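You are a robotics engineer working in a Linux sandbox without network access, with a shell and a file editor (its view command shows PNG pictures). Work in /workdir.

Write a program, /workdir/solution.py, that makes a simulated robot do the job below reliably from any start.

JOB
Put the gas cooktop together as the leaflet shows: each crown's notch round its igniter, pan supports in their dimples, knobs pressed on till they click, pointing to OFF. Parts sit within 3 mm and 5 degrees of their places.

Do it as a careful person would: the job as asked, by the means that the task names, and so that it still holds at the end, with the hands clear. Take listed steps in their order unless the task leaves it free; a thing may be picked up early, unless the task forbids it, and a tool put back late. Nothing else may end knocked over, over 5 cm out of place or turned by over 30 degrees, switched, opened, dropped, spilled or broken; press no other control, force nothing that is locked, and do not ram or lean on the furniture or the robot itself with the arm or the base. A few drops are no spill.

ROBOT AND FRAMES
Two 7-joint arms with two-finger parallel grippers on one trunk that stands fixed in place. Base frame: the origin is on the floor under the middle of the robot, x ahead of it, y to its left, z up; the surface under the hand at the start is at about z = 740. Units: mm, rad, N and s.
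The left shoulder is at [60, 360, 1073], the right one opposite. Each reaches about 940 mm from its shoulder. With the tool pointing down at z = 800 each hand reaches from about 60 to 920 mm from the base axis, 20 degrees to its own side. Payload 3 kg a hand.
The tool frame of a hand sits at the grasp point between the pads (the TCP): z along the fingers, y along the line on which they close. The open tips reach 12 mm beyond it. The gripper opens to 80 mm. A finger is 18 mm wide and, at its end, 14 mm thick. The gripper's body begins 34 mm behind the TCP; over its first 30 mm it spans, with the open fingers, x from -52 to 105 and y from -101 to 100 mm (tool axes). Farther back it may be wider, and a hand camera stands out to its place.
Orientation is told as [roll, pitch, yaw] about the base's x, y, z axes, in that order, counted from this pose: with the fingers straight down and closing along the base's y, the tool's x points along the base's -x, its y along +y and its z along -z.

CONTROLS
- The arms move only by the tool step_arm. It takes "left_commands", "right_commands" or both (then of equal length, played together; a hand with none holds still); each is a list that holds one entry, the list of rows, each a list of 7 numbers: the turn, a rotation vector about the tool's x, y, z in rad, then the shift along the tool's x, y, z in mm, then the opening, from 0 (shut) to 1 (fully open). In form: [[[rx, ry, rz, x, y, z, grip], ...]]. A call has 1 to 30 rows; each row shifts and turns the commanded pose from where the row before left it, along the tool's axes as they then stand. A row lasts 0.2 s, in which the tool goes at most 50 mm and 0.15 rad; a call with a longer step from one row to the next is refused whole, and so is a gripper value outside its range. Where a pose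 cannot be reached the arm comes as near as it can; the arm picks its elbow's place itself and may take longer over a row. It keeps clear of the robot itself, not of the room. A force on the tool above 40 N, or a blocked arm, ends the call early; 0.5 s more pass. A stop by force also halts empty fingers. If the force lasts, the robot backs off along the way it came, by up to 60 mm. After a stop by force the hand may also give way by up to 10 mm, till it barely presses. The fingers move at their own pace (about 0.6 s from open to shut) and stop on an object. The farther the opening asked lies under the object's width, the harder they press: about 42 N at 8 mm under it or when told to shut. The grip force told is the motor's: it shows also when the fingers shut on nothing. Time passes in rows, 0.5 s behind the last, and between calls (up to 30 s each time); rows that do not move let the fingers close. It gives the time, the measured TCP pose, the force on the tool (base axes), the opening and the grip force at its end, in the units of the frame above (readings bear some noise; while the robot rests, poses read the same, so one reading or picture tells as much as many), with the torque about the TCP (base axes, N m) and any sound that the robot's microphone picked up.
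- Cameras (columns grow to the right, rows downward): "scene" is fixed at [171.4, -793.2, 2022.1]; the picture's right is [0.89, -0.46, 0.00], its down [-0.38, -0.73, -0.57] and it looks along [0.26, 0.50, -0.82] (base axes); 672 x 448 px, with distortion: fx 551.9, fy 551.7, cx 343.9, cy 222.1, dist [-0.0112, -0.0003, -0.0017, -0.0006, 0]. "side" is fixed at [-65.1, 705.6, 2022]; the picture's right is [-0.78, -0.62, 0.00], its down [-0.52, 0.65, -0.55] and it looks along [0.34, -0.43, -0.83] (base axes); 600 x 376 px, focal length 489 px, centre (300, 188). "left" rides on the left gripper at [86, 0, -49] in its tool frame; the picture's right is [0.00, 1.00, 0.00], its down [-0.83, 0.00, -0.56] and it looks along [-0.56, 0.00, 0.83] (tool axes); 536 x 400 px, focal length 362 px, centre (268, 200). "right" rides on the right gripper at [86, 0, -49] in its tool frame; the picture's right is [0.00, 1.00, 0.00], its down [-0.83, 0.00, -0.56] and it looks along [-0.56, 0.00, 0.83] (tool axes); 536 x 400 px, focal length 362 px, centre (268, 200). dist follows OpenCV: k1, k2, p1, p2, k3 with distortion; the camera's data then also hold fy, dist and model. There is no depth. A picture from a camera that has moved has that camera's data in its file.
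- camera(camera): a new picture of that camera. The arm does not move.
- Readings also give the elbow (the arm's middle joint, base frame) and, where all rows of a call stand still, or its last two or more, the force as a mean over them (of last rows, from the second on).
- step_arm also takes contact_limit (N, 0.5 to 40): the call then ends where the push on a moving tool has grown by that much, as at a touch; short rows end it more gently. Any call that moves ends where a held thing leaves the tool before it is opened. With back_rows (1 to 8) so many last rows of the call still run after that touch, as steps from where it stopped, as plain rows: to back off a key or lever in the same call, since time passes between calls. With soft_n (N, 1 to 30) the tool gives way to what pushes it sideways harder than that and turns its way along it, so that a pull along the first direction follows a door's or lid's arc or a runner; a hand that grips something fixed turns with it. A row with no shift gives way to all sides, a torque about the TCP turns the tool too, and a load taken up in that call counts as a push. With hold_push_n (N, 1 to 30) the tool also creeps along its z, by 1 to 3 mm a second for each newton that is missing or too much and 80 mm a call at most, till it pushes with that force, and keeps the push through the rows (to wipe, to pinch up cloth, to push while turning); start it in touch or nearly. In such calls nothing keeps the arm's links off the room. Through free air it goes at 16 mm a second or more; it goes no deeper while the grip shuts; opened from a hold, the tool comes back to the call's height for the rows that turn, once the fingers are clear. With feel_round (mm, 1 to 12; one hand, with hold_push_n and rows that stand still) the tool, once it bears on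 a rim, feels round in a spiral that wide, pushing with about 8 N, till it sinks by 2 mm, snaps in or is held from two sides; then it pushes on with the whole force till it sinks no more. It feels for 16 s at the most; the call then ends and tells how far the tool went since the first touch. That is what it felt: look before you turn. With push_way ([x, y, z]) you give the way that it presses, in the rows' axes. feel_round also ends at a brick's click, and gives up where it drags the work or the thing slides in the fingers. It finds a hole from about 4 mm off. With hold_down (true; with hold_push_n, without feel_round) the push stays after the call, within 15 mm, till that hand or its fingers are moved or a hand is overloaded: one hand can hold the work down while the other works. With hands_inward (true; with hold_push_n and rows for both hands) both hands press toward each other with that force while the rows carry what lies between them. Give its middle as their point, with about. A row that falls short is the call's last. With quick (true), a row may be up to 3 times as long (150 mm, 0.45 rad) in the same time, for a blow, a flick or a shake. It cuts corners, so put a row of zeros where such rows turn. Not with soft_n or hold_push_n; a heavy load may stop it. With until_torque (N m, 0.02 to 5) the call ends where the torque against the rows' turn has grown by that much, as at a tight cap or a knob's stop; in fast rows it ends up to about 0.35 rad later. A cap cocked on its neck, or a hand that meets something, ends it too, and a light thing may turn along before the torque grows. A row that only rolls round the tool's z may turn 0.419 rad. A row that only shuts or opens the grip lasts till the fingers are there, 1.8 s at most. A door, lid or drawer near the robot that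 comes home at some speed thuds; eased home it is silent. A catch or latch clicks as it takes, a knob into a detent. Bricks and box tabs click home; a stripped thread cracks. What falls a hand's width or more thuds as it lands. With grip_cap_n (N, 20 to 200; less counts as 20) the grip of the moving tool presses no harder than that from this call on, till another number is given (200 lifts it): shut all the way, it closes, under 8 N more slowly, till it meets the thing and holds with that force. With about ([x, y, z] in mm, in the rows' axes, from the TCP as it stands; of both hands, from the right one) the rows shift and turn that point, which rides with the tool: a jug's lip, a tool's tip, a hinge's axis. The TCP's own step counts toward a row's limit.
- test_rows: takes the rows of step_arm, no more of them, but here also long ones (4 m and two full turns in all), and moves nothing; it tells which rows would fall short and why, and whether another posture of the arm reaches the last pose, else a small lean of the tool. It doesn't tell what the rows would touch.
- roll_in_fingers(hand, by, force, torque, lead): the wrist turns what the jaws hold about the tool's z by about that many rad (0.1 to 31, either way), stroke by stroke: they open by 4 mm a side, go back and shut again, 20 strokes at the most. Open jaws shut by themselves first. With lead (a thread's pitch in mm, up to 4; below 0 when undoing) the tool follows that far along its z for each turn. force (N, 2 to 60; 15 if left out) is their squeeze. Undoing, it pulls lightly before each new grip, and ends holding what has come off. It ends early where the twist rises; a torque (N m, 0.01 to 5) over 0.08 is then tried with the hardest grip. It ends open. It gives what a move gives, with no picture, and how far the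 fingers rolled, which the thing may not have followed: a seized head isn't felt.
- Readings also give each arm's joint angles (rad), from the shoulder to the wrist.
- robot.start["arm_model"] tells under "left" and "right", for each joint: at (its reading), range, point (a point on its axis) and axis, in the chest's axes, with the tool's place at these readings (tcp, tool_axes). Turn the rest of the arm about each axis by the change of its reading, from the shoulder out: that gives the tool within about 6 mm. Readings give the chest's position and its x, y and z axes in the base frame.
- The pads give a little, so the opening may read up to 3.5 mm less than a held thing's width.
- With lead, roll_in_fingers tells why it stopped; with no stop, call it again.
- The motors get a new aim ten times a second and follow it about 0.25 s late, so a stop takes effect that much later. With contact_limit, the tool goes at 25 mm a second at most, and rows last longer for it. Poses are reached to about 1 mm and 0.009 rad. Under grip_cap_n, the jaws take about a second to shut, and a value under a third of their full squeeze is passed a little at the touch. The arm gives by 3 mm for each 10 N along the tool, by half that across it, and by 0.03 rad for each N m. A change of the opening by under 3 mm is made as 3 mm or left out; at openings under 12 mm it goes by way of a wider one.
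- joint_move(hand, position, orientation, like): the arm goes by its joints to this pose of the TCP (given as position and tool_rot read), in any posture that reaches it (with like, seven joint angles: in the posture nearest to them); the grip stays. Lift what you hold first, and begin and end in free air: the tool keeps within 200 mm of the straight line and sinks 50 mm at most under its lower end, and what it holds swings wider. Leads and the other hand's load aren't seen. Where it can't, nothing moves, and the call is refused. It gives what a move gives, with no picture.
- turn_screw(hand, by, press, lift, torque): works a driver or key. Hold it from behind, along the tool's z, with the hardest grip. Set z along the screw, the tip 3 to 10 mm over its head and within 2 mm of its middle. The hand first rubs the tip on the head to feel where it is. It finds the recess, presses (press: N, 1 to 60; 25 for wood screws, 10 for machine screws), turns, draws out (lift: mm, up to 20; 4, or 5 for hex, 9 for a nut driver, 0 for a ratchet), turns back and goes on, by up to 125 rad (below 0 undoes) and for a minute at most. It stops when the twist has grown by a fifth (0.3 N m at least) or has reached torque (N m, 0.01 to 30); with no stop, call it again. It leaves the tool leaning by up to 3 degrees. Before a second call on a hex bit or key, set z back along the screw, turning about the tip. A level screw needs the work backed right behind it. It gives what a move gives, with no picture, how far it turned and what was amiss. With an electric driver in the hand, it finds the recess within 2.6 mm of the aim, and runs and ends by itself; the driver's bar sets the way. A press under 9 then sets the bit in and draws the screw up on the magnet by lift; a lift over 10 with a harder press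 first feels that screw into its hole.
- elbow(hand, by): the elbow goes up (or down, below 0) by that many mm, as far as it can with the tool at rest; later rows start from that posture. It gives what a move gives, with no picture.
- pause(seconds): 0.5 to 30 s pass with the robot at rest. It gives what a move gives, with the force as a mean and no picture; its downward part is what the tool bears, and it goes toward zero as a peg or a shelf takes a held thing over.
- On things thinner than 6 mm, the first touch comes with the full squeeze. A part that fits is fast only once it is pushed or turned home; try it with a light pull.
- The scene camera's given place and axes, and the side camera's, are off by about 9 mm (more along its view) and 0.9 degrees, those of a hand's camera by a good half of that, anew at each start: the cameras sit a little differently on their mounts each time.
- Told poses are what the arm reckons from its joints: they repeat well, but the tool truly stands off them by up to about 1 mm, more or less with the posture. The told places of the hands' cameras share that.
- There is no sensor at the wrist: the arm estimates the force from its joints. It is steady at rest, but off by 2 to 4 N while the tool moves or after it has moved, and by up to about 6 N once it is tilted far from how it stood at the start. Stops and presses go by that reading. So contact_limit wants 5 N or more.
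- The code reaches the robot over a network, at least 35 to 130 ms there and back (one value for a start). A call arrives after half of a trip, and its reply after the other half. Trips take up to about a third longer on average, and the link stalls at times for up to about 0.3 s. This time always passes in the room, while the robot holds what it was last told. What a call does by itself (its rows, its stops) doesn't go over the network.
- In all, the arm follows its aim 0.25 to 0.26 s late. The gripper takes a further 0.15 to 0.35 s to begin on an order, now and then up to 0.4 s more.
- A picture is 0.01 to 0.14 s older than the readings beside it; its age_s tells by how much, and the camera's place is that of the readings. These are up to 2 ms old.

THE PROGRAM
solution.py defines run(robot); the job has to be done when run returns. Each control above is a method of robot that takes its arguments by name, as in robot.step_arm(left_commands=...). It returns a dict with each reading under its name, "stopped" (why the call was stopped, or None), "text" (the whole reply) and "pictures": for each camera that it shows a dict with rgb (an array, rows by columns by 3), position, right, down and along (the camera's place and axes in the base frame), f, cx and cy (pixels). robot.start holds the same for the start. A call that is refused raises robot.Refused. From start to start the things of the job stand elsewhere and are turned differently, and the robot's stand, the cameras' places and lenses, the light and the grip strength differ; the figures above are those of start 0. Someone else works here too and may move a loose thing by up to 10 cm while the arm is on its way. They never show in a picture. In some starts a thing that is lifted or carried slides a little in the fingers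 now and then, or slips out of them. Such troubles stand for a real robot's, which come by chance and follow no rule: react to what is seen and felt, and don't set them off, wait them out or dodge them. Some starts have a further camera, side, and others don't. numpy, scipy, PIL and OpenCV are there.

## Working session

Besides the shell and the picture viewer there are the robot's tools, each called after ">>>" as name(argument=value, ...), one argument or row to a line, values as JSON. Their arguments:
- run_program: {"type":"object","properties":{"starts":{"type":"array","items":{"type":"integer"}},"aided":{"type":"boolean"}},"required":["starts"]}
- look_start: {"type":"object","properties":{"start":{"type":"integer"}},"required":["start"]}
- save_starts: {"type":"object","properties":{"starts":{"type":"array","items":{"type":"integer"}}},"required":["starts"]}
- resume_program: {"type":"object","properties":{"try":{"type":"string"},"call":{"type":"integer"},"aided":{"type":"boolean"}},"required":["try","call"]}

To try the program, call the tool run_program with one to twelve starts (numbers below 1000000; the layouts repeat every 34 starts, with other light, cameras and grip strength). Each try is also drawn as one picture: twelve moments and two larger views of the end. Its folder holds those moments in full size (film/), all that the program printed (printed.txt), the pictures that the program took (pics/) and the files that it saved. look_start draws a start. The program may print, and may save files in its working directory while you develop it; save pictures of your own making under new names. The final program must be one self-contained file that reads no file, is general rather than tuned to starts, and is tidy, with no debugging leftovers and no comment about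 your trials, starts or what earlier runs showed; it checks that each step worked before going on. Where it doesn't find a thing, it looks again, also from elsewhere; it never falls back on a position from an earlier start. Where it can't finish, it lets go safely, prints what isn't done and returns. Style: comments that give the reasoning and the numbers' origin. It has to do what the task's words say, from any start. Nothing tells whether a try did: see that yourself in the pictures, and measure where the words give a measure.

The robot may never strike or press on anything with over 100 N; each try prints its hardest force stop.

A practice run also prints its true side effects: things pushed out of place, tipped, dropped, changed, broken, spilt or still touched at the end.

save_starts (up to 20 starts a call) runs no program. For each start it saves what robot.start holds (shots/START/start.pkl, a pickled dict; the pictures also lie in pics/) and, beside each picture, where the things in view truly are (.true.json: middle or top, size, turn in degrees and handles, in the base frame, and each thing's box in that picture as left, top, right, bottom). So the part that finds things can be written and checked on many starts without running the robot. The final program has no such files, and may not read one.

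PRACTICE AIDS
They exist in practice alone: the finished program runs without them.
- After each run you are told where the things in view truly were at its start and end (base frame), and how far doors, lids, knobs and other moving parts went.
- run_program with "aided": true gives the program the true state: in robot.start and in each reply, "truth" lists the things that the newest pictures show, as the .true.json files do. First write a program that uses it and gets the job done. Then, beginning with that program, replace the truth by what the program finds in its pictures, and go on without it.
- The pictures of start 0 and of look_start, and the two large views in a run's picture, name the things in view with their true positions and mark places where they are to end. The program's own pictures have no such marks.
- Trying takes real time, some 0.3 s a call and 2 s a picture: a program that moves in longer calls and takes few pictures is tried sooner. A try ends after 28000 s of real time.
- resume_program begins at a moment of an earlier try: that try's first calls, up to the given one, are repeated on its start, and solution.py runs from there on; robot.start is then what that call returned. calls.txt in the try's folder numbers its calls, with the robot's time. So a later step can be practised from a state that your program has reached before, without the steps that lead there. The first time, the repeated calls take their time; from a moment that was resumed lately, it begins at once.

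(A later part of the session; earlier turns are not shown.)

```bash
cd /workdir && cat src/00_head.py src/10_shapes.py src/20_view.py
```

```text
"""Assemble the gas cooktop in the leaflet's order: crowns, caps, pan supports, seals, knobs.

Everything is measured with the two hand cameras, by fitting the known shapes of the
things to the edges in the pictures.  The printed plate of the cooktop doubles as the
target on which each camera's mount is calibrated.  A part is looked at again just before
it is gripped, in the fingers just before it is set down, and once more on its seat.

Lengths are in mm and angles in rad.  The sizes of the things and of the hand were
measured in close-up pictures; heights of a thing count from its underside.
"""
from dataclasses import dataclass, field, replace
from functools import cached_property, lru_cache
from itertools import islice, product

import cv2
import numpy as np
from scipy.ndimage import gaussian_filter1d, map_coordinates, maximum_filter
from scipy.spatial.transform import Rotation

UP = np.array([0.0, 0.0, 1.0])
TABLE_Z = 740.0
PLATE_Z = TABLE_Z + 50.0        # the steel plate lies on a slab of worktop


# ---------------------------------------------------------------------------- poses

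def turn(vector):
    return Rotation.from_rotvec(vector).as_matrix()


def wrap(angle, period=2 * np.pi):
    return (angle + period / 2) % period - period / 2


def heading(angle):
    return np.array([np.cos(angle), np.sin(angle), 0.0])


@dataclass
class Pose:
    """Where a frame stands: its origin, and its axes as columns."""
    p: np.ndarray
    R: np.ndarray

    @staticmethod
    def level(x, y, z, yaw=0.0):
        return Pose(np.array([x, y, z], float), turn(yaw * UP))

    def __call__(self, points):
        return np.asarray(points, float) @ self.R.T + self.p

    def __mul__(self, inner):
        return Pose(self(inner.p), self.R @ inner.R)

    def inverse(self):
        return Pose(-self.p @ self.R, self.R.T)

    def shifted(self, shift):
        return Pose(self.p + shift, self.R)

    def moved(self, step, frame):
        """Shifted by step[:3] along the frame's axes and turned by step[3:] about them."""
        return frame * Pose(np.asarray(step[:3], float), turn(step[3:])) * frame.inverse() * self

    @property
    def yaw(self):
        return np.arctan2(self.R[1, 0], self.R[0, 0])

    @property
    def tilt(self):
        return np.arccos(np.clip(self.R[2, 2], -1, 1))


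# ---------------------------------------------------------------------------- shapes

# How a piece's outline shows: the mix of R, G and B that rises on the way out of it.
# Grey metal may be lighter or darker than what is behind it, so any change counts there.
DARK, LIGHT, BRASS, RED, PAPER, ANY = range(6)
EDGE_MIX = np.array([[1 / 3, 1 / 3, 1 / 3], [-1 / 3, -1 / 3, -1 / 3], [-0.3, 0, 1], [-1, 1, 0],
                     [1, 0, -1], [0, 0, 0]])


@dataclass
class Piece:
    """A convex piece of a thing.

    Solid pieces (face 0) merge into one silhouette.  The others are flat marks, which show
    from above (face 1) or from below (face -1).
    """
    points: np.ndarray
    edge: int
    face: int = 0


def lathe(profile, at=(0, 0), sides=48):
    """Points of a body of revolution with these (radius, height) rims."""
    angles = np.arange(sides) * 2 * np.pi / sides
    return np.array([[at[0] + r * np.cos(a), at[1] + r * np.sin(a), z]
                     for r, z in profile for a in angles])


def box(xs, ys, zs):
    return np.array(list(product(xs, ys, zs)), float)


def bar(*spans):
    """Corners of a box whose edges are bevelled by 1 mm."""
    return np.vstack([box(*[np.add(span, (0, 0) if axis == face else (1, -1))
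                            for axis, span in enumerate(spans)]) for face in range(3)])


def quarters(points):
    return [points @ turn(k * np.pi / 2 * UP).T for k in range(4)]


# The cooktop's frame lies on the plate in the middle of the small burner, with x away from
# the robot and y toward the large burner.  The igniters stand on the -x side of their cups
# and the OFF dots on the +x side of their spindles.
BURNERS = {"large": (0.0, 195.0), "small": (0.0, 0.0)}
DISC_RADIUS = {"large": 50.8, "small": 41.8}
SPINDLES = [(55.0, -143.0), (-55.0, -143.0)]
SPINDLE_HEIGHT = 24.4
CUP_HEIGHT = 12.0
FOOT_SPAN = 86.0                # dimples, and the supports' feet, lie this far out in x and y
SLAB = ((-163.0, 163.0), (-208.0, 318.0), (-50.0, -1.0))
# The slab is fixed to the table, which stands in a corner of the room with a carton at its back.
TABLE = ((-220.0, 630.0), (-595.0, 705.0))
CARTON = ((390.0, 630.0), (370.0, 650.0), (-50.0, 52.0))
WALLS = (670.0, 770.0)
FLAME = np.array([[8.2, 0, 0], [-3, 5, 0], [-8.2, 2.5, 0], [-8.2, -2.5, 0], [-3, -5, 0]])

DISCS = [Piece(lathe([(DISC_RADIUS[size], 0)], at), DARK, 1) for size, at in BURNERS.items()]
COOKTOP = DISCS + [Piece(box((-144.6, 144.6), (-189.6, 299.6), (0,)), ANY, 1)]
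for spindle in SPINDLES:
    COOKTOP += [Piece(lathe([(2.9, 0)], np.add(spindle, (25, 0)), 16), DARK, 1),
                Piece(FLAME + (spindle[0], spindle[1] - 28, 0), DARK, 1),
                Piece(lathe([(3, 0), (3, SPINDLE_HEIGHT - 1.2), (1.9, SPINDLE_HEIGHT)], spindle, 16),
                      BRASS)]

# The leaflet is an A3 board that leans back on a prop; its frame lies in the middle of its
# lower edge, with x toward the prop.
LEAFLET_TOP = np.array([152.0, 0.0, 264.0])
LEAFLET_BASE = ((0.0, 197.0), (-212.0, 212.0), (0.0, 3.0))
LEAFLET_PROP = ((140.0, 197.0), (-140.0, 140.0), (0.0, 200.0))
LEAFLET = [Piece(np.array([k * LEAFLET_TOP + (0, y, 0) for k in (0, 1) for y in (-210, 210)]), PAPER)]


@dataclass(eq=False)
class Kind:
    """A kind of loose part.  A crown's notch and a knob's pointer lie on its +x side."""
    name: str
    family: str
    radius: float
    height: float
    top_radius: float
    rim_height: float           # of the middle of the side that the pads bear on
    grip_width: float
    grip_height: float          # of the TCP over the underside, with the tool upright
    seat_height: float          # of the underside over the plate, when the part is home
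    shape: list
    mark: np.ndarray = None     # three sides of the notch or the pointer, on the top

    @property
    def middle(self):
        return self.rim_height * UP

    @cached_property
    def corners(self):
        return np.vstack([piece.points for piece in self.shape])

    def resting(self, axes, point):
        """The pose with these axes whose middle is over the point, and its lowest corner level with it."""
        return Pose(point - axes @ self.middle * (1, 1, 0) - (self.corners @ axes[2]).min() * UP, axes)

    @property
    def marked_shape(self):
        if self.mark is None:
            return self.shape
        return self.shape + [Piece(self.mark, LIGHT if self.family == "knob" else ANY, 1)]


def crown(size, radius, notch_radius, notch_angle):
    # A ring on a neck that goes into the cup; the cap's spigot goes into the recess on top.
    top = radius - 1
    notch = [r * heading(side * notch_angle) + 22 * UP
             for r, side in ((top, 1), (notch_radius, 1), (notch_radius, -1), (top, -1))]
    return Kind(size + " crown", "crown", radius, 22.0, top, 15.0, 2 * radius - 1, 20.5, 3.0,
                [Piece(lathe([(radius, 8.5), (radius, 21), (top, 22)]), ANY),
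                 Piece(lathe([(14, 0), (14, 8.5)]), ANY),
                 Piece(lathe([(16.2, 22)]), ANY, 1),
                 Piece(lathe([(9, 17)]), ANY, 1),
                 Piece(lathe([(12.6, 0)]), ANY, -1),
                 Piece(lathe([(8.8, 0)]), ANY, -1)], np.array(notch))


def cap(size, radius):
    # A slightly domed disc on a spigot.
    return Kind(size + " cap", "cap", radius, 10.0, radius, 7.5, 2 * radius - 1, 15.5, 20.0,
                [Piece(lathe([(radius, 5), (radius, 10), (radius - 3, 11)]), DARK),
                 Piece(lathe([(14, 0), (14, 5)]), DARK)])


CROWNS = {"large": crown("large", 35.0, 26.0, 0.24), "small": crown("small", 26.0, 19.6, 0.32)}
CAPS = {"large": cap("large", 36.0), "small": cap("small", 27.0)}
# A rubber ring whose top has a bevelled edge and whose hole is countersunk underneath.
SEAL = Kind("spindle seal", "seal", 11.9, 9.0, 11.4, 4.5, 22.0, 14.0, 0.0,
            [Piece(lathe([(11.9, 0.2), (11.9, 8), (10.9, 9)]), RED),
             Piece(lathe([(3.4, 9)], sides=24), DARK, 1),
             Piece(lathe([(3.4, 1.2)], sides=24), DARK, -1)])
KNOB = Kind("knob", "knob", 19.0, 26.0, 16.4, 14.0, 33.5, 23.0, 2.0,
            [Piece(lathe([(17, 4), (17, 24.8), (15.8, 26)]), DARK),
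             Piece(lathe([(18.9, 0), (18.9, 3.2), (17, 4.5)]), DARK)],
            np.array([[15.6, 1.8, 26.5], [2, 1.8, 26.5], [2, -1.8, 26.5], [15.6, -1.8, 26.5]]))
# A square frame on four feet; from the middle of each side a post carries a bar that points
# inward and bears the pan.
SUPPORT = Kind("pan support", "support", 128.0, 44.0, 86.0, 39.0, 4.7, 46.5, 0.0,
               [Piece(points, DARK) for one in (bar((83, 89), (-89, 89), (14.6, 22)),
                                                bar((28.4, 87), (-2.5, 2.5), (34.4, 44)),
                                                bar((83.5, 88.5), (-2.5, 2.5), (19, 44)),
                                                lathe([(3, 0), (4.4, 1.5), (4.4, 15.5)], (86, 86), 12))
                for points in quarters(one)])
ROUND_KINDS = [*CROWNS.values(), *CAPS.values(), SEAL, KNOB]


# ---------------------------------------------------------------------------- pictures

# The hand camera's nominal place in the tool frame; it looks 34 degrees off the fingers.
CAMERA_TILT = np.arctan2(0.5628, 0.8266)
CAMERA_IN_TOOL = Pose(np.array([85.7, 0.0, -49.2]),
                      turn([0, -CAMERA_TILT, 0]) @ turn(np.pi / 2 * UP))


def finger_pieces(opening):
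    """Corners of both fingers in the tool frame: the pad, and the shank that slants outward."""
    inner = opening / 2
    pad = box((-9.5, 9.5), (inner - 1, inner + 15), (-5.5, 12.5))
    shank = np.vstack([box((-10, 10), (inner + 8, inner + 15), (-5,)),
                       box((-12, 12), (inner + 14, inner + 27), (-20, -36))])
    return [points * (1, side, 1) for points in (pad, shank) for side in (1, -1)]


def sample(image, pixels):
    return np.stack([map_coordinates(layer, [pixels[..., 1], pixels[..., 0]], order=1, mode="nearest")
                     for layer in image.transpose(2, 0, 1)], axis=-1)


class View:
    """A picture of a hand camera, with the pose of the tool that it was taken from."""

    def __init__(self, picture, tcp, opening, mount):
        rgb = picture["rgb"].astype(np.float32)
        # The root brings out edges in the hand's shadow, and leaves those in mid-grey as they are.
        self.levels = 2 * np.sqrt(110 * (rgb + 6))
        # Logarithms make contrasts independent of the exposure.  Layers: brightness,
        # red over green, blue over red.
        red, green, blue = np.log(cv2.GaussianBlur(rgb, (0, 0), 0.7) + 8).transpose(2, 0, 1)
        self.tones = np.dstack([(red + green + blue) / 3, red - green, blue - red])
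        self.focal = picture["f"]
        self.centre = np.array([picture["cx"], picture["cy"]]) - 0.5
        # The camera's axes are told with more digits than the tool's.
        axes = np.column_stack([picture["right"], picture["down"], picture["along"]])
        self.tool = Pose(np.array(tcp, float),
                         Rotation.from_matrix(axes).as_matrix() @ CAMERA_IN_TOOL.R.T)
        self.opening = opening
        self.set_mount(mount)

    def set_mount(self, mount):
        """mount: the camera's shift and turn from its nominal place, in its own axes."""
        self.camera = self.tool * CAMERA_IN_TOOL * Pose(mount[:3], turn(mount[3:]))
        self.open = np.zeros(self.levels.shape[:2], np.uint8)
        self.open[3:-3, 3:-3] = 1
        for piece in finger_pieces(self.opening):
            self.cover(self.tool(piece), self.open, margin=4)

    def project(self, points):
        local = (points - self.camera.p) @ self.camera.R
        return self.centre + self.focal * local[..., :2] / np.maximum(local[..., 2:], 1.0)

    def hull(self, points):
        return cv2.convexHull(np.clip(self.project(points), -5000, 5000).astype(np.float32))

    def cover(self, points, mask, margin=0):
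        """Clear the mask where a convex body with these corners shows."""
        hull = np.round(self.hull(points)).astype(np.int32)
        cv2.fillConvexPoly(mask, hull, 0)
        if margin:
            cv2.polylines(mask, [hull], True, 0, 2 * margin)

    def open_except(self, bodies):
        mask = self.open.copy()
        for body in bodies:
            self.cover(body, mask, margin=2)
        return mask

    def shows(self, pixels, mask=None):
        mask = self.open if mask is None else mask
        column, row = np.round(pixels[..., 0]).astype(int), np.round(pixels[..., 1]).astype(int)
        return mask[np.clip(row, 0, mask.shape[0] - 1), np.clip(column, 0, mask.shape[1] - 1)] > 0

    def tones_at(self, points, mask=None):
        """The tones where these points show, NaN where they don't."""
        pixels = self.project(points)
        return np.where(self.shows(pixels, mask)[..., None], sample(self.tones, pixels), np.nan)

    def aim(self, z):
        """The point at this height that shows in the middle of the picture."""
        along = self.camera.R[:, 2]
        return self.camera.p + along * (z - self.camera.p[2]) / along[2]

    def scale_at(self, point):
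        """Millimetres per pixel."""
        return np.linalg.norm(point - self.camera.p) / self.focal


class Grid:
    """A raster over a level rectangle, onto which pictures are laid out as maps."""

    def __init__(self, xs, ys, cell):
        self.cell = cell
        self.x, self.y = np.meshgrid(np.arange(*xs, cell), np.arange(*ys, cell), indexing="ij")

    @staticmethod
    def around(point, reach, cell):
        return Grid((point[0] - reach, point[0] + reach), (point[1] - reach, point[1] + reach), cell)

    def lay_out(self, view, image, z, mask=None):
        """The image on the plane at height z, and where the view shows that plane."""
        pixels = view.project(np.dstack([self.x, self.y, np.full_like(self.x, z, float)]))
        pixels = np.clip(pixels, -9, 9999).astype(np.float32)
        laid = cv2.remap(image, pixels, None, cv2.INTER_LINEAR, borderMode=cv2.BORDER_REPLICATE)
        return laid, view.shows(pixels, mask)

    def peaks(self, score, least, apart, most):
        score = np.nan_to_num(score, nan=-np.inf)
        size = int(2 * apart / self.cell) + 1
        rows, columns = np.nonzero((score == maximum_filter(score, size)) & (score > least))
        order = np.argsort(-score[rows, columns])[:most]
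        return list(zip(rows[order], columns[order]))

    def point(self, cell, z):
        return np.array([self.x[cell], self.y[cell], z])

    def offsets(self, radius):
        """x and y of the cells of a square filter."""
        steps = np.arange(-np.ceil(radius / self.cell), np.ceil(radius / self.cell) + 1) * self.cell
        return np.meshgrid(steps, steps, indexing="ij")

    def ring(self, inner, outer):
        distance = np.hypot(*self.offsets(outer))
        return (distance >= inner) & (distance <= outer)


def mean_under(kernel, image, shown):
    """The weighted mean of the shown cells under the kernel; NaN where most of it isn't shown."""
    kernel = np.float32(kernel / np.abs(kernel).sum())
    total, share = (cv2.filter2D(np.float32(layer), -1, weights, borderType=cv2.BORDER_CONSTANT)
                    for layer, weights in ((image * shown, kernel), (shown, np.abs(kernel))))
    return np.where(share > 0.45, total / np.maximum(share, 0.45), np.nan)


# ---------------------------------------------------------------------------- fitting shapes

def outline(view, shape, pose, mask):
    """Points about 3 pixels apart on a shape's outline: place, pixel, outward normal, edge."""
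    corners = [pose(piece.points) for piece in shape]
    found = []
    for piece, points in zip(shape, corners):
        sight = points - view.camera.p
        if (sight @ view.camera.R[:, 2]).max() < 20 or piece.face * sight[0] @ pose.R[:, 2] > 0:
            continue
        ring = points[cv2.convexHull(view.project(points).astype(np.float32), returnPoints=False)[:, 0]]
        sides = np.roll(ring, -1, axis=0) - ring
        lengths = np.linalg.norm(sides, axis=1)
        ends = np.cumsum(lengths)
        step = max(3 * view.scale_at(ring.mean(axis=0)), ends[-1] / 200)
        along = np.linspace(0, ends[-1], max(int(ends[-1] / step), 10), endpoint=False) + 1e-3
        side = np.searchsorted(ends, along)
        direction = sides[side] / lengths[side, None]
        places = ring[side] + direction * (along - ends[side] + lengths[side])[:, None]
        pixels = view.project(places)
        tangent = view.project(places + 0.1 * direction) - pixels
        normals = tangent[:, ::-1] * (1, -1) / (np.linalg.norm(tangent, axis=1, keepdims=True) + 1e-9)
        keep = view.shows(pixels + 2 * normals, mask) & view.shows(pixels - 2 * normals, mask)
        if not piece.face and keep.any():
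            clear = np.ones_like(view.open)
            for other, other_points in zip(shape, corners):
                if not other.face and other is not piece:
                    view.cover(other_points, clear)
            keep &= view.shows(pixels + 1.5 * normals, clear)
        found.append(np.column_stack([places, pixels, normals, np.full(len(side), piece.edge)])[keep])
    found = np.vstack(found) if found else np.zeros((0, 8))
    return found[:, :3], found[:, 3:5], found[:, 5:7], found[:, 7].astype(int)


@dataclass
class Edges:
    """Edges found across an outline."""
    places: np.ndarray
    pull: np.ndarray            # pixels that the outline moves outward per mm of each axis
    gap: np.ndarray             # pixels from the outline out to the edge
    weight: np.ndarray          # 0 where no edge shows, 1 for a clear one

    def slopes(self, frame):
        """How the outline answers shifts along the frame's axes and turns about them."""
        return np.hstack([self.pull @ frame.R, np.cross(self.places - frame.p, self.pull) @ frame.R])


def find_edges(view, shape, pose, reach, mask=None):
    """The strongest edge within reach (pixels) of each point of the shape's outline."""
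    places, pixels, normals, edge = outline(view, shape, pose, mask)
    offsets = np.arange(-reach - 2, reach + 2.01, 0.5)
    profiles = sample(view.levels, pixels[:, None] + normals[:, None] * offsets[:, None])
    rise = 2 * gaussian_filter1d(profiles, 1.4, axis=1, order=1, mode="nearest")
    strength = np.where((edge == ANY)[:, None], np.sqrt((rise ** 2).mean(axis=2)),
                        np.einsum("nok,nk->no", rise, EDGE_MIX[edge]))
    middle, before, after = strength[:, 1:-1], strength[:, :-2], strength[:, 2:]
    offsets = offsets[1:-1]
    is_peak = (middle >= before) & (middle > after) & (np.abs(offsets) <= reach)
    # Of two like edges the nearer one is the likelier.
    merit = np.where(is_peak, np.maximum(middle, 0), 0) * (1 - 0.5 * (offsets / reach) ** 2).clip(0)
    best = (np.arange(len(merit)), merit.argmax(axis=1))
    bend = np.minimum(before[best] - 2 * middle[best] + after[best], -1e-6)
    gap = offsets[best[1]] + np.clip(0.25 * (before[best] - after[best]) / bend, -0.25, 0.25)
    # Grain gives slopes of 1 to 2 grey levels per pixel.
    weight = np.where(merit[best] > 0, np.clip((middle[best] - 1.5) / 4, 0, 1), 0)
    pull = np.column_stack([((view.project(places + 0.1 * axis) - pixels) * normals).sum(axis=1) / 0.1
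                            for axis in np.eye(3)])
    return Edges(places, pull, gap, weight)


def solve_step(slopes, gap, weight, so_far, spread, tolerance):
    """Least squares that gives up on far edges; the unknowns stay near zero by their spread."""
    step = np.zeros(len(spread))
    scaled = slopes * spread
    for width in (3 * tolerance, 2 * tolerance, tolerance, tolerance):
        miss = gap - slopes @ step
        trust = weight / (1 + (miss / width) ** 2) ** 2
        normal = scaled.T @ (scaled * trust[:, None]) + np.eye(len(spread))
        step = spread * np.linalg.solve(normal, scaled.T @ (trust * gap) - so_far / spread)
    return step


@dataclass
class Fit:
    pose: Pose
    match: float                # share of the visible outline that lies on an edge
    count: int                  # visible points of the outline


def fit_shape(views, shape, pose, spread, reach, frame=None, screens=()):
    """Move a shape onto its edges.

    spread: how far the shifts along and the turns about the frame's axes may be off.
    reach: how far off the outline may be at first, in mm.
    screens: the corners of convex bodies that hide what is behind them.
    """
    frame = frame or Pose(pose.p, np.eye(3))
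    spread = np.maximum(np.array(spread, float), 1e-6)
    reach = max(reach / views[0].scale_at(frame.p), 2.0)
    masks = [view.open_except(screens) for view in views]
    total = np.zeros(6)
    for width in (reach, reach, max(reach / 2, 2), max(reach / 4, 2), 2):
        edges = [find_edges(view, shape, pose.moved(total, frame), width, mask)
                 for view, mask in zip(views, masks)]
        slopes = np.vstack([edge.slopes(frame.shifted(frame.R @ total[:3])) for edge in edges])
        gap, weight = np.hstack([(edge.gap, edge.weight) for edge in edges])
        step = solve_step(slopes, gap, weight, total, spread, max(width / 3, 0.7))
        total += step
    on_edge = weight * (np.abs(gap - slopes @ step) < 1.0)
    return Fit(pose.moved(total, frame), on_edge.sum() / max(len(on_edge), 1), len(on_edge))


def calibrate(views, mount, cooktop):
    """One camera's mount and the cooktop's pose, from views of the plate with the wrist turned.

    The mount is off by several mm and about 0.01 rad.  Each view also gets a small error of
    its own, since the told pose of the tool is off by up to 1 mm with the arm's posture.
    """
    spread = np.r_[[6.0] * 3, [0.012] * 3, 20, 20, 0.5, 1e-6, 1e-6, 0.05,
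                   np.tile([0.4] * 3 + [0.002] * 3, len(views))]
    total = np.r_[mount, np.zeros(len(spread) - 6)]
    frame = Pose(cooktop.p, np.eye(3))
    for shape, reach in ((DISCS, 16), (DISCS, 10), (DISCS, 5), (COOKTOP, 2.5), (COOKTOP, 1), (COOKTOP, 0)):
        rows, gaps, weights = [], [], []
        for k, view in enumerate(views):
            own = slice(12 + 6 * k, 18 + 6 * k)
            view.set_mount(total[:6] + total[own])
            width = max(reach / view.scale_at(cooktop.p), 2.0)
            edges = find_edges(view, shape, cooktop.moved(total[6:12], frame), width)
            slopes = np.zeros((len(edges.gap), len(spread)))
            slopes[:, :6] = slopes[:, own] = -edges.slopes(view.camera)
            slopes[:, 6:12] = edges.slopes(frame)
            rows.append(slopes)
            gaps.append(edges.gap)
            weights.append(edges.weight)
        rows, gaps, weights = np.vstack(rows), np.concatenate(gaps), np.concatenate(weights)
        step = solve_step(rows, gaps, weights, total, spread, max(reach / 2, 0.7))
        total += step
    for view in views:
        view.set_mount(total[:6])
    on_edge = weights * (np.abs(gaps - rows @ step) < 1.0)
    return total[:6], Fit(cooktop.moved(total[6:12], frame), on_edge.mean(), len(on_edge))
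```

```bash
cd /workdir && cat src/30_find.py src/40_arm.py src/50_room.py
```

```text
# ---------------------------------------------------------------------------- finding things

def find_cooktop(view):
    """The plate, by its two black discs."""
    grid = Grid.around(view.camera.p, 560, 3.0)
    laid, shown = grid.lay_out(view, view.tones[..., 0], PLATE_Z)
    spots = {}
    for size, radius in DISC_RADIUS.items():
        contrast = (mean_under(grid.ring(radius + 4, radius + 16), laid, shown)
                    - mean_under(grid.ring(radius - 14, radius - 3), laid, shown))
        spots[size] = [grid.point(cell, PLATE_Z) for cell in grid.peaks(contrast, 0.35, 40, 6)]
    fits = []
    for small, large in product(spots["small"], spots["large"]):
        x, y, _ = large - small
        if abs(np.hypot(x, y) - BURNERS["large"][1]) < 15 and y > abs(x):
            # An uncalibrated camera sees the level several mm off, hence the freedom in z.
            fit = fit_shape([view], DISCS, Pose.level(*small, np.arctan2(-x, y)), (20, 20, 10, 0, 0, 0.1), 9)
            fits.append(fit_shape([view], COOKTOP, fit.pose, (3, 3, 5, 0.01, 0.01, 0.02), 4))
    return max((fit for fit in fits if fit.match > 0.5), key=lambda fit: fit.match * fit.count, default=None)


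def find_leaflet(views, cooktop):
    """The board behind the cooktop, by trying where its rim has paper inside and wood outside."""
    slope = LEAFLET_TOP / np.linalg.norm(LEAFLET_TOP)
    rim = [(k * LEAFLET_TOP + (0, y, 0), way * slope) for y in np.linspace(-195, 195, 12) for k, way in ((0, 1), (1, -1))]
    rim += [(k * LEAFLET_TOP + (0, 210 * side, 0), (0, -side, 0))
            for k in np.linspace(0.06, 0.94, 12) for side in (1, -1)]
    places, inward = (np.array(column, float) for column in zip(*rim))
    grid = Grid((170, 400), (-250, 400), 9.0)
    feet = cooktop(np.dstack([grid.x, grid.y, np.full_like(grid.x, TABLE_Z - PLATE_Z)]))
    screens = [cooktop(box(*SLAB))]
    masks = [view.open_except(screens) for view in views]
    table = cooktop(skin(*TABLE, (TABLE_Z - PLATE_Z,) * 2, 20))
    woods = [np.nanpercentile(view.tones_at(table, mask)[:, 2], 30) for view, mask in zip(views, masks)]
    guesses = []
    for yaw in cooktop.yaw + np.radians(np.arange(-36, 37, 3)):
        turned, score = turn(yaw * UP).T, 0
        for view, mask, wood in zip(views, masks, woods):
            inside, outside = (view.tones_at(feet[:, :, None] + (places + depth * inward) @ turned, mask)[..., 2]
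                               for depth in (9, -9))
            # Paper is about 0.27 bluer than the wood.
            score = score + np.nansum(np.clip(inside - outside, -0.25, 0.25)
                                      + 2 * np.clip(inside - wood - 0.12, -0.12, 0), axis=2)
        cell = np.unravel_index(score.argmax(), score.shape)
        guesses.append((score[cell], Pose.level(*feet[cell], yaw)))
    score, pose = max(guesses, key=lambda guess: guess[0])
    fit = fit_shape(views, LEAFLET, pose, (10, 10, 0, 0, 0, 0.05), 8, screens=screens)
    return fit if score > 3 and fit.match > 0.3 else None


@dataclass(eq=False)
class Part:
    """A part as it was last seen."""
    kind: Kind
    pose: Pose
    match: float = 1.0

    @property
    def middle(self):
        return self.pose(self.kind.middle)

    @property
    def foot(self):
        """The point under its middle that is level with its lowest corner."""
        return np.r_[self.middle[:2], self.pose(self.kind.corners)[:, 2].min()]

    @property
    def upright(self):
        return self.pose.tilt < np.radians(4)


def has_colour(view, kind, pose, mask):
    """Whether the part stands out from what is round it as its kind does.

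    Against the table a cap or knob is darker by about 1, a seal redder by 0.6, and a crown is
    neither; glare lightens the black parts' tops in places.
    """
    top = lathe([(share * kind.top_radius, kind.height) for share in (0.7, 0.85)], sides=24)
    inside = view.tones_at(pose(top), mask)
    outside = view.tones_at(pose(lathe([(kind.radius + 7, kind.height / 2)])), mask)
    if np.isnan(inside).all() or np.isnan(outside).all():
        return False
    dark, red, _ = np.nanpercentile(inside, 30, axis=0) - np.nanmedian(outside, axis=0)
    if kind.family == "seal":
        return red > 0.25
    return red < 0.15 and (dark > -0.55 if kind.family == "crown" else dark < -0.3)


def circle_spots(view, kind, grid, z, mask, least):
    """Where the circle of a part's top shows at height z.

    A perfect circle scores 1.57, a straight edge or a corner under 0.8.
    """
    laid, shown = grid.lay_out(view, view.tones, z, mask)
    along_x, along_y = np.gradient(laid, axis=(0, 1))
    # Twice the edges' angle, as a complex number; the wood's grain stays under 0.025 a cell.
    doubled = ((along_x + 1j * along_y) ** 2).sum(axis=2)
    doubled /= (along_x ** 2 + along_y ** 2).sum(axis=2) + 0.025 ** 2
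    x, y = grid.offsets(kind.top_radius + grid.cell)
    ring = grid.ring(kind.top_radius - grid.cell, kind.top_radius + grid.cell) * np.exp(2j * np.arctan2(y, x))
    score = mean_under(ring.real, doubled.real, shown) + mean_under(ring.imag, doubled.imag, shown)
    return [grid.point(cell, z) for cell in grid.peaks(score, least, kind.radius, 8)]


def colour_spots(view, kind, grid, z, mask):
    """Where a patch of a part's size and colour shows: red, dark, or bluer than the wood."""
    tone = view.tones @ {"seal": (0, 1, 0), "crown": (0, 0, 2)}.get(kind.family, (-0.7, 0, 0))
    laid, shown = grid.lay_out(view, np.float32(tone), z, mask)
    contrast = (mean_under(grid.ring(0, 0.8 * kind.radius), laid, shown)
                - mean_under(grid.ring(kind.radius + 3, kind.radius + 12), laid, shown))
    return [grid.point(cell, z) for cell in grid.peaks(contrast, 0.2, kind.radius, 8)]


def square_spots(view, grid, level, mask, least):
    """The poses in which the thin dark square of a pan support's frame shows."""
    laid, shown = grid.lay_out(view, view.tones[..., 0], level + 18, mask)
    thin = np.minimum(cv2.morphologyEx(laid, cv2.MORPH_BLACKHAT, np.uint8(grid.ring(0, 12))), 0.6)
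    x, y = grid.offsets(SUPPORT.radius)
    yaws = np.radians(np.arange(0, 90, 3))
    scores = []
    for yaw in yaws:
        out = np.maximum(np.abs(x * np.cos(yaw) + y * np.sin(yaw)), np.abs(y * np.cos(yaw) - x * np.sin(yaw)))
        scores.append(mean_under(np.abs(out - FOOT_SPAN) < 3, thin, shown))
    scores = np.nan_to_num(scores)
    return [Pose.level(*grid.point(cell, level), yaws[scores[:, cell[0], cell[1]].argmax()])
            for cell in grid.peaks(scores.max(axis=0), least, 80, 4)]


def grid_for(view, kind, middle, reach, finest=0.8):
    return Grid.around(middle, reach + kind.radius, 2.5 if kind is SUPPORT else max(view.scale_at(middle), finest))


def rated(kind, fit, views, masks):
    """A sighting, which counts for less if only some of the part shows."""
    share = max(view.shows(view.project(fit.pose(kind.corners)), mask).mean() for view, mask in zip(views, masks))
    return Part(kind, fit.pose, fit.match * share ** 0.5)


def find_upright(view, kind, middle, reach, screens):
    """Parts of a kind that stand on the level of this point, within reach of it."""
    mask, grid, level = view.open_except(screens), grid_for(view, kind, middle, reach), middle[2]
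    if kind is SUPPORT:
        poses = square_spots(view, grid, level, mask, 0.25)
    else:
        poses = [Pose.level(*spot[:2], level) for spot in circle_spots(view, kind, grid, level + kind.height, mask, 0.85)]
        poses = [pose for pose in poses if has_colour(view, kind, pose, mask)]
    found = []
    for pose in poses:
        # From afar the level may seem a mm or two off, which mustn't stay in the pose.
        fit = fit_shape([view], kind.shape, pose, (5, 5, 1, 0, 0, 0.05 * (kind is SUPPORT)), 4.5, screens=screens)
        sight = fit.pose(kind.middle) - view.camera.p
        fit.pose = fit.pose.shifted(sight * (level - fit.pose.p[2]) / sight[2])
        found.append(rated(kind, fit, [view], [mask]))
    return [part for part in found if part.match > 0.5]


def attitudes(kind):
    """How a part may have come to rest: level either way up, propped on something, or on its side."""
    tilts = ((0, 1), (10, 6), (20, 8)) if kind is SUPPORT else ((0, 1), (180, 1), (25, 6), (155, 6), (60, 8), (120, 8), (90, 12))
    return [turn(np.radians(tilt) * heading(2 * np.pi * k / count)) for tilt, count in tilts for k in range(count)]


def find_fallen(views, kind, middle, reach, screens, free):
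    """Parts of a kind that lie any way up on about the level of this point, where free(point) holds.

    Only on the table and on the plate is a level part's height known.
    """
    masks = [view.open_except(screens) for view in views]
    level, spots, found = middle[2], [], []
    for view, mask in zip(views, masks):
        # In cells this coarse a circle still shows if it lies 13 mm higher or lower.
        grid, z = grid_for(view, kind, middle, reach, max(0.04 * kind.radius, 0.8)), level + 0.85 * kind.height
        if kind is SUPPORT:
            seen = [pose.shifted(kind.middle) for pose in square_spots(view, grid, level, mask, 0.15)]
        else:
            seen = [Pose.level(*spot) for spot in colour_spots(view, kind, grid, z, mask)
                    + circle_spots(view, kind, grid, z, mask, 0.85)]
        for spot in seen:
            if free(spot.p) and all(np.linalg.norm(spot.p - other.p) > 7 for other, _ in spots):
                spots.append((spot, view.camera.p))
    for spot, camera in spots:
        guesses = []
        for axes in attitudes(kind):
            height = kind.resting(axes, level * UP)(kind.middle)[2]
            centre = spot.p + (camera - spot.p) * (height - spot.p[2]) / (camera[2] - spot.p[2])
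            pose = kind.resting(axes @ spot.R, np.r_[centre[:2], level])
            loose = abs(axes[2, 2]) < 0.999 or level not in (TABLE_Z, PLATE_Z)
            spread = (6, 6, 4 * loose, 0.15 * loose, 0.15 * loose, 0.15 * loose or 0.05 * (kind is SUPPORT))
            fit = fit_shape(views, kind.shape, pose, spread, 7, Pose(centre, np.eye(3)), screens)
            # A free pose fits better by chance, so it has to be clearly better to be believed;
            # all the more so a crown's or cap's on its edge.
            fit.match -= 0.1 * loose + 0.1 * (kind.family in ("crown", "cap") and abs(axes[2, 2]) < 0.8)
            guesses.append(rated(kind, fit, views, masks))
        found.append(max(guesses, key=lambda part: part.match))
    return [part for part in found if part.match > 0.4 and (
        kind is SUPPORT or any(has_colour(view, kind, part.pose, mask) for view, mask in zip(views, masks)))]


def find_mark(view, kind, pose, screens=()):
    """The pose turned so that the notch or pointer lies where it shows, and how clearly it does.

    Clarity is the best turn's contrast over that of the best one elsewhere.
    """
    mask = view.open_except(screens)
    step = max(0.7, view.scale_at(pose.p))
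    yaws = np.radians(np.arange(0, 360, 2))
    contrasts = []
    for start, end in zip(kind.mark, kind.mark[1:]):
        side = np.linspace(start, end, 9)[1:-1]
        across = np.cross(end - start, UP) * step / np.linalg.norm(end - start)
        one, other = (view.tones_at(pose(points @ turn(yaws[:, None] * UP).transpose(0, 2, 1)), mask)
                      for points in (side + across, side - across))
        contrasts.append(np.nan_to_num(np.linalg.norm(one - other, axis=2)).mean(axis=1))
    # All three sides have to show.
    score = np.prod(np.add(contrasts, 0.02), axis=0) ** (1 / 3)
    yaw = yaws[score.argmax()]
    return pose * Pose.level(0, 0, 0, yaw), score.max() / score[np.abs(wrap(yaws - yaw)) > 0.7].max()


# ---------------------------------------------------------------------------- the arms

FULL_OPENING = 80.0
TOOL_DOWN = np.diag([-1.0, 1.0, -1.0])


class Setback(Exception):
    """A step didn't work; it may be tried again after a fresh look."""


class NoWay(Setback):
    """An arm can't get to where it is wanted; nothing has moved."""


def stance(point, yaw, lean=0.0, roll=0.0):
    """A pose of the tool as x, y, z, yaw, lean and roll.

    The camera looks toward the yaw, which is not wrapped since the wrist has end stops.
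    A positive lean points the fingers the same way and brings the camera underneath.
    Without roll the jaws close on the level.
    """
    return np.array([*point, yaw, lean, roll], float)


def tool_pose(at):
    return Pose(at[:3], Rotation.from_euler("xyz", (at[5], -at[4], at[3])).as_matrix() @ TOOL_DOWN)


def stance_of(tool, near_yaw):
    roll, pitch, yaw = Rotation.from_matrix(tool.R @ TOOL_DOWN).as_euler("xyz")
    return stance(tool.p, near_yaw + wrap(yaw - near_yaw), -pitch, roll)


def apart(one, other):
    """How far two stances are apart, with turns counted as arcs of 100 mm radius."""
    return np.linalg.norm((one - other) * (1, 1, 1, 100, 100, 100))


def camera_stance(camera, yaw, tilt):
    """The stance that puts the camera at this point, looking that far off the vertical."""
    at = stance((0, 0, 0), yaw, tilt - CAMERA_TILT)
    return stance(camera - tool_pose(at)(CAMERA_IN_TOOL.p), *at[3:])


def raised(at, by):
    return at + stance(by * UP, 0)


def backed_off(at, by):
    return at - stance(by * tool_pose(at).R[:, 2], 0)


def between(path, pace, turning=0.14):
    """Stances along a path, at most pace (mm) and turning (rad) apart, without the first one."""
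    for start, end in zip(path, path[1:]):
        leg = end - start
        count = np.ceil(max(np.linalg.norm(leg[:3]) / pace, np.linalg.norm(leg[3:]) / turning, 1))
        yield from np.linspace(start, end, int(count) + 1)[1:]


class Arm:
    def __init__(self, robot, side):
        self.robot, self.side = robot, side
        self.outward = 1 if side == "left" else -1
        self.shoulder = np.add(robot.start["chest position"], robot.start["arm_model"][side]["point"][1])
        self.mount = np.zeros(6)
        self.heard = ""
        self.refused = []               # stances that it has turned out not to reach
        self.read(robot.start)
        self.grip = self.opening        # the opening asked for
        self.load = None                # the part in the fingers
        self.hold = None                # its pose in the tool frame

    def read(self, reply):
        self.tool = Pose(np.array(reply[self.side + "_position"], float),
                         Rotation.from_euler("xyz", reply[self.side + "_tool_rot"]).as_matrix() @ TOOL_DOWN)
        # With the tool downward, the joints that turn about the vertical add up to its yaw;
        # the left arm's are mirrored.
        joints = reply[self.side + "_joint angles"]
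        downward = self.tool.R[2, 2] < -0.5
        self.at = stance_of(self.tool, self.outward * (joints[6] - joints[0] - joints[2]) if downward else 0.0)
        self.opening = reply[self.side + "_gripper_width"]
        self.elbow = np.array(reply[self.side + "_elbow"], float)
        self.heard += str(reply.get("heard", ""))

    def commands(self, stances):
        rows, last = [], self.tool
        for at in stances:
            step = last.inverse() * tool_pose(at)
            rows.append([*Rotation.from_matrix(step.R).as_rotvec(), *step.p,
                         np.clip(self.grip / FULL_OPENING, 0, 1)])
            last = tool_pose(at)
        return {self.side + "_commands": [np.array(rows).tolist()]}

    def play(self, stances, **options):
        """One call through these stances; tells why it was stopped, if it was."""
        reply = self.robot.step_arm(**self.commands(stances), **options)
        self.read(reply)
        if "out of reach" in reply["text"] and not reply["stopped"] and apart(self.at, stances[-1]) > 4:
            self.refused.append(stances[-1])
            return "out of reach"
        return reply["stopped"]

    def stay(self, rows, **options):
        """One call whose rows stand still."""
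        still = [0.0] * 6 + [min(self.grip / FULL_OPENING, 1.0)]
        reply = self.robot.step_arm(**{self.side + "_commands": [[still] * rows]}, **options)
        self.read(reply)
        return reply["stopped"]

    def move(self, *path, pace=45.0, **options):
        """Go through these stances in straight lines; still rows keep the corners sharp."""
        stances = []
        for leg in zip((self.at, *path), path):
            if len(path) == 1 or apart(*leg) > 0.01:
                stances += [*between(leg, pace), leg[1]]
        for chunk in np.array_split(stances + [path[-1]], len(stances) // 30 + 1):
            # Rows are steps, so each call has to begin where the one before was to end.
            if np.linalg.norm(self.at[:3] - chunk[0][:3]) > pace + 4:
                return "it fell short"
            stopped = self.play(chunk, **options)
            if stopped:
                return stopped
        return "it fell short" if np.linalg.norm(self.at[:3] - path[-1][:3]) > 6 else None

    def go(self, *path, **options):
        stopped = self.move(*path, **options)
        if stopped:
            raise Setback(f"the {self.side} arm was stopped: {stopped}")

    def can_follow(self, path):
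        """Whether the robot itself finds the path within reach and clear of its own body."""
        stances = list(between([self.at, *path], 400.0, 1.2))
        return "fall short" not in self.robot.test_rows(**self.commands(stances))["text"]

    def raise_elbow(self):
        """From move to move the elbow drifts aside, toward the wall and the joints' ends."""
        aside = np.cross(heading(self.bearing(self.wrist(self.at))), self.elbow - self.shoulder)[2]
        if abs(aside) > 90 and self.tool.R[2, 2] < -0.5:
            self.read(self.robot.elbow(hand=self.side, by=abs(aside) / 2))

    def set_jaws(self, opening):
        self.grip = opening
        self.stay(2)

    def look(self):
        picture = self.robot.camera(camera=self.side)["pictures"][self.side]
        return View(picture, self.tool.p, self.opening, self.mount)

    def wrist(self, at):
        """The wrist's middle lies 210 mm behind the TCP and 88 mm aside, toward the shoulder."""
        along = tool_pose(at).R[:, 2]
        behind = at[:3] - 210 * along
        aside = np.cross(along, np.cross(self.shoulder - behind, along))
        return behind + 88 * aside / np.linalg.norm(aside)

    def bearing(self, point):
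        return np.arctan2(point[1] - self.shoulder[1], point[0] - self.shoulder[0])

    def strain(self, at):
        """0 for an easy stance, 1 at the edge of what the arm should be asked for.

        The wrist can be 173 to 719 mm from the shoulder, and the last joint turns 164 degrees
        either way from a middle that lies 45 degrees inward.
        """
        reach = np.linalg.norm(self.wrist(at) - self.shoulder)
        twist = abs(np.degrees(at[3] - self.middle_yaw(at)))
        return max((reach - 640) / 75, (260 - reach) / 75, (twist - 110) / 45, 0)

    def has_refused(self, at):
        return any(apart(raised(at, other[2] - at[2]), other) < 40 for other in self.refused)

    def middle_yaw(self, point):
        return self.bearing(point) - np.radians(45) * self.outward

    def unwound(self, at):
        """The same pose, with the yaw counted from the middle of the wrist's range."""
        middle = self.middle_yaw(at)
        return stance(at[:3], middle + wrap(at[3] - middle), *at[4:])

    def drawn_in(self, at):
        """The stance moved toward the shoulder, if that is needed to reach it with ease."""
        inward = stance(-10 * heading(self.bearing(at)), 0)
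        return min((at + k * inward for k in range(30)), key=lambda near: max(self.strain(near), 0.6))


# ---------------------------------------------------------------------------- keeping clear

MARGINS = (2.5, 5.0, 10.0, 17.5)


def skin(xs, ys, zs, spacing):
    """Points all over the faces of a box."""
    points = box(*[np.linspace(*span, int(abs(span[1] - span[0]) / spacing) + 2) for span in (xs, ys, zs)])
    return points[(np.isclose(points, points.min(axis=0)) | np.isclose(points, points.max(axis=0))).any(axis=1)]


# The hand in the tool frame: its body, which widens toward the flange, the plug on one side of
# it, the camera and its bracket on the other, and the last link with the handle that lies along the body.
HAND = np.vstack([skin((-22, 22), (-103, 103), (-34, -55), 7), skin((-32, 32), (-103, 103), (-55, -110), 14),
                  skin((-53, -22), (-17, 17), (-44, -82), 7), skin((72, 112), (-16, 16), (-46, -85), 7),
                  skin((22, 72), (-16, 16), (-58, -85), 9), skin((-38, 38), (-92, 92), (-108, -155), 19),
                  lathe([(48, z) for z in range(-105, -300, -20)], sides=16)])
BALL = lathe([(62 * np.sin(angle), -62 * np.cos(angle)) for angle in (0.2, 0.6, 1.0, 1.5)], sides=20)


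@lru_cache
def hand_points(opening):
    inner = opening / 2
    finger = np.vstack([skin((-9, 9), (inner, inner + 15), (12.5, -5), 5),
                        skin((-11, 11), (inner + 8, inner + 21), (-5, -14), 6),
                        skin((-12, 12), (inner + 10, inner + 27), (-14, -34), 6)])
    return np.vstack([finger, finger * (1, -1, 1), HAND])


@lru_cache
def part_points(kind):
    if kind is SUPPORT:
        return np.vstack([skin(*zip(piece.points.min(axis=0), piece.points.max(axis=0)), 7)
                          for piece in kind.shape])
    return lathe(product(np.linspace(2, kind.radius, 6), (0, kind.height)), sides=24)


def arm_points(arm, at, opening, load=None):
    """Points of the hand, of what it holds (in the tool frame), and of the wrist and forearm."""
    wrist = arm.wrist(at)
    # The elbow stands higher than the shoulder.
    forearm = arm.shoulder + 120 * UP - wrist
    balls = [BALL + wrist + along * forearm / np.linalg.norm(forearm) for along in (0, 80, 160)]
    hand = hand_points(round(opening)) if load is None else np.vstack([hand_points(round(opening)), load])
    return np.vstack([tool_pose(at)(hand), *balls])


class Relief:
    """The heights of what stands on the table, grown by each of the margins.

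    A hand that is clear of these heights is also clear all the way straight up.
    """
    CELL = 2.5
    CORNER = np.array([-100.0, -1100.0])

    def __init__(self, bodies):
        heights = np.zeros((640, 960), np.float32)
        for body in sorted(bodies, key=lambda points: points[:, 2].max()):
            hull = cv2.convexHull(np.round((body[:, :2] - self.CORNER) / self.CELL)[:, ::-1].astype(np.int32))
            cv2.fillConvexPoly(heights, hull, float(body[:, 2].max()))
        self.grown = {}
        for margin in MARGINS:
            size = 2 * round(margin / self.CELL) + 1
            disc = cv2.getStructuringElement(cv2.MORPH_ELLIPSE, (size, size))
            self.grown[margin] = cv2.dilate(heights, disc) + 0.7 * margin

    def shortfall(self, points, margin):
        """How far the points have to be raised to keep the margin; below zero if they do."""
        cells = np.round((points[:, :2] - self.CORNER) / self.CELL).astype(int)
        heights = self.grown[margin]
        return (heights[tuple(np.clip(cells, 0, np.subtract(heights.shape, 1)).T)] - points[:, 2]).max()

    def clearance(self, points):
        return max((margin for margin in MARGINS if self.shortfall(points, margin) <= 0), default=0.0)


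def headroom(at):
    """How far a hand may sink; as it leans, the camera or the plug comes down toward the table."""
    return tool_pose(at)(HAND)[:, 2].min() - TABLE_Z - 6


def stance_cost(arm, at, opening, relief):
    """How awkward a stance is, counting the way straight down to it; infinite if it won't do."""
    strain = arm.strain(at)
    if strain > 1 or arm.strain(raised(at, 80)) > 1 or headroom(at) < 0 or arm.has_refused(at):
        return np.inf
    clearance = relief.clearance(arm_points(arm, at, opening))
    if not clearance:
        return np.inf
    across = max(0, -arm.outward * at[1]) / 300
    return (20 / clearance + 3 * strain ** 4 + 5 * abs(at[4]) + 30 * abs(at[5]) + across
            + 0.1 * abs(at[3] - arm.bearing(at)))


def routes(arm, goal, relief, lowest):
    """Ways to the goal, the best first: straight up, across on one level, straight down.

    The way across may draw back toward the robot at either end, to pass round the leaflet,
    and the hand turns between those two points.
    """
    load = None if arm.load is None else arm.hold(part_points(arm.load.kind))
    opening = max(arm.grip, arm.opening)
    higher = []
    shifts = [(0, 0), (-70, 0), (-150, 0), (-250, 0), (0, 90 * arm.outward), (100, 0)]
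    for first, last in sorted(product(shifts, repeat=2), key=lambda pair: np.abs(pair).sum()):
        flat = [arm.at, arm.at + stance((*first, 0), 0), goal + stance((*last, 0), 0), goal]
        flat = [np.r_[at[:2], lowest, at[3:]] for at in flat]
        rise = 0.0
        for at in (flat[0], *between(flat, 15.0, 0.12)):
            # Near its ends the way may be as tight as the ends are.
            away = min(apart(at, flat[0]), apart(at, flat[-1]))
            rise = max(rise, relief.shortfall(arm_points(arm, at, opening, load), MARGINS[int(min(away / 15, 3))]))
        heights = np.repeat(np.maximum(lowest + rise, (arm.at[2], goal[2])), 2)
        path = [np.r_[at[:2], height, at[3:]] for at, height in zip(flat, heights)] + [goal]
        if max(arm.strain(at) for at in between(path, 40.0, 0.3)) <= max(1.03, arm.strain(arm.at)):
            if lowest + rise <= max(lowest + 25, min(arm.at[2], goal[2])):
                yield path
            else:
                higher.append((4 * rise + np.abs((first, last)).sum(), path))
    yield from (path for _, path in sorted(higher, key=lambda entry: entry[0]))
```

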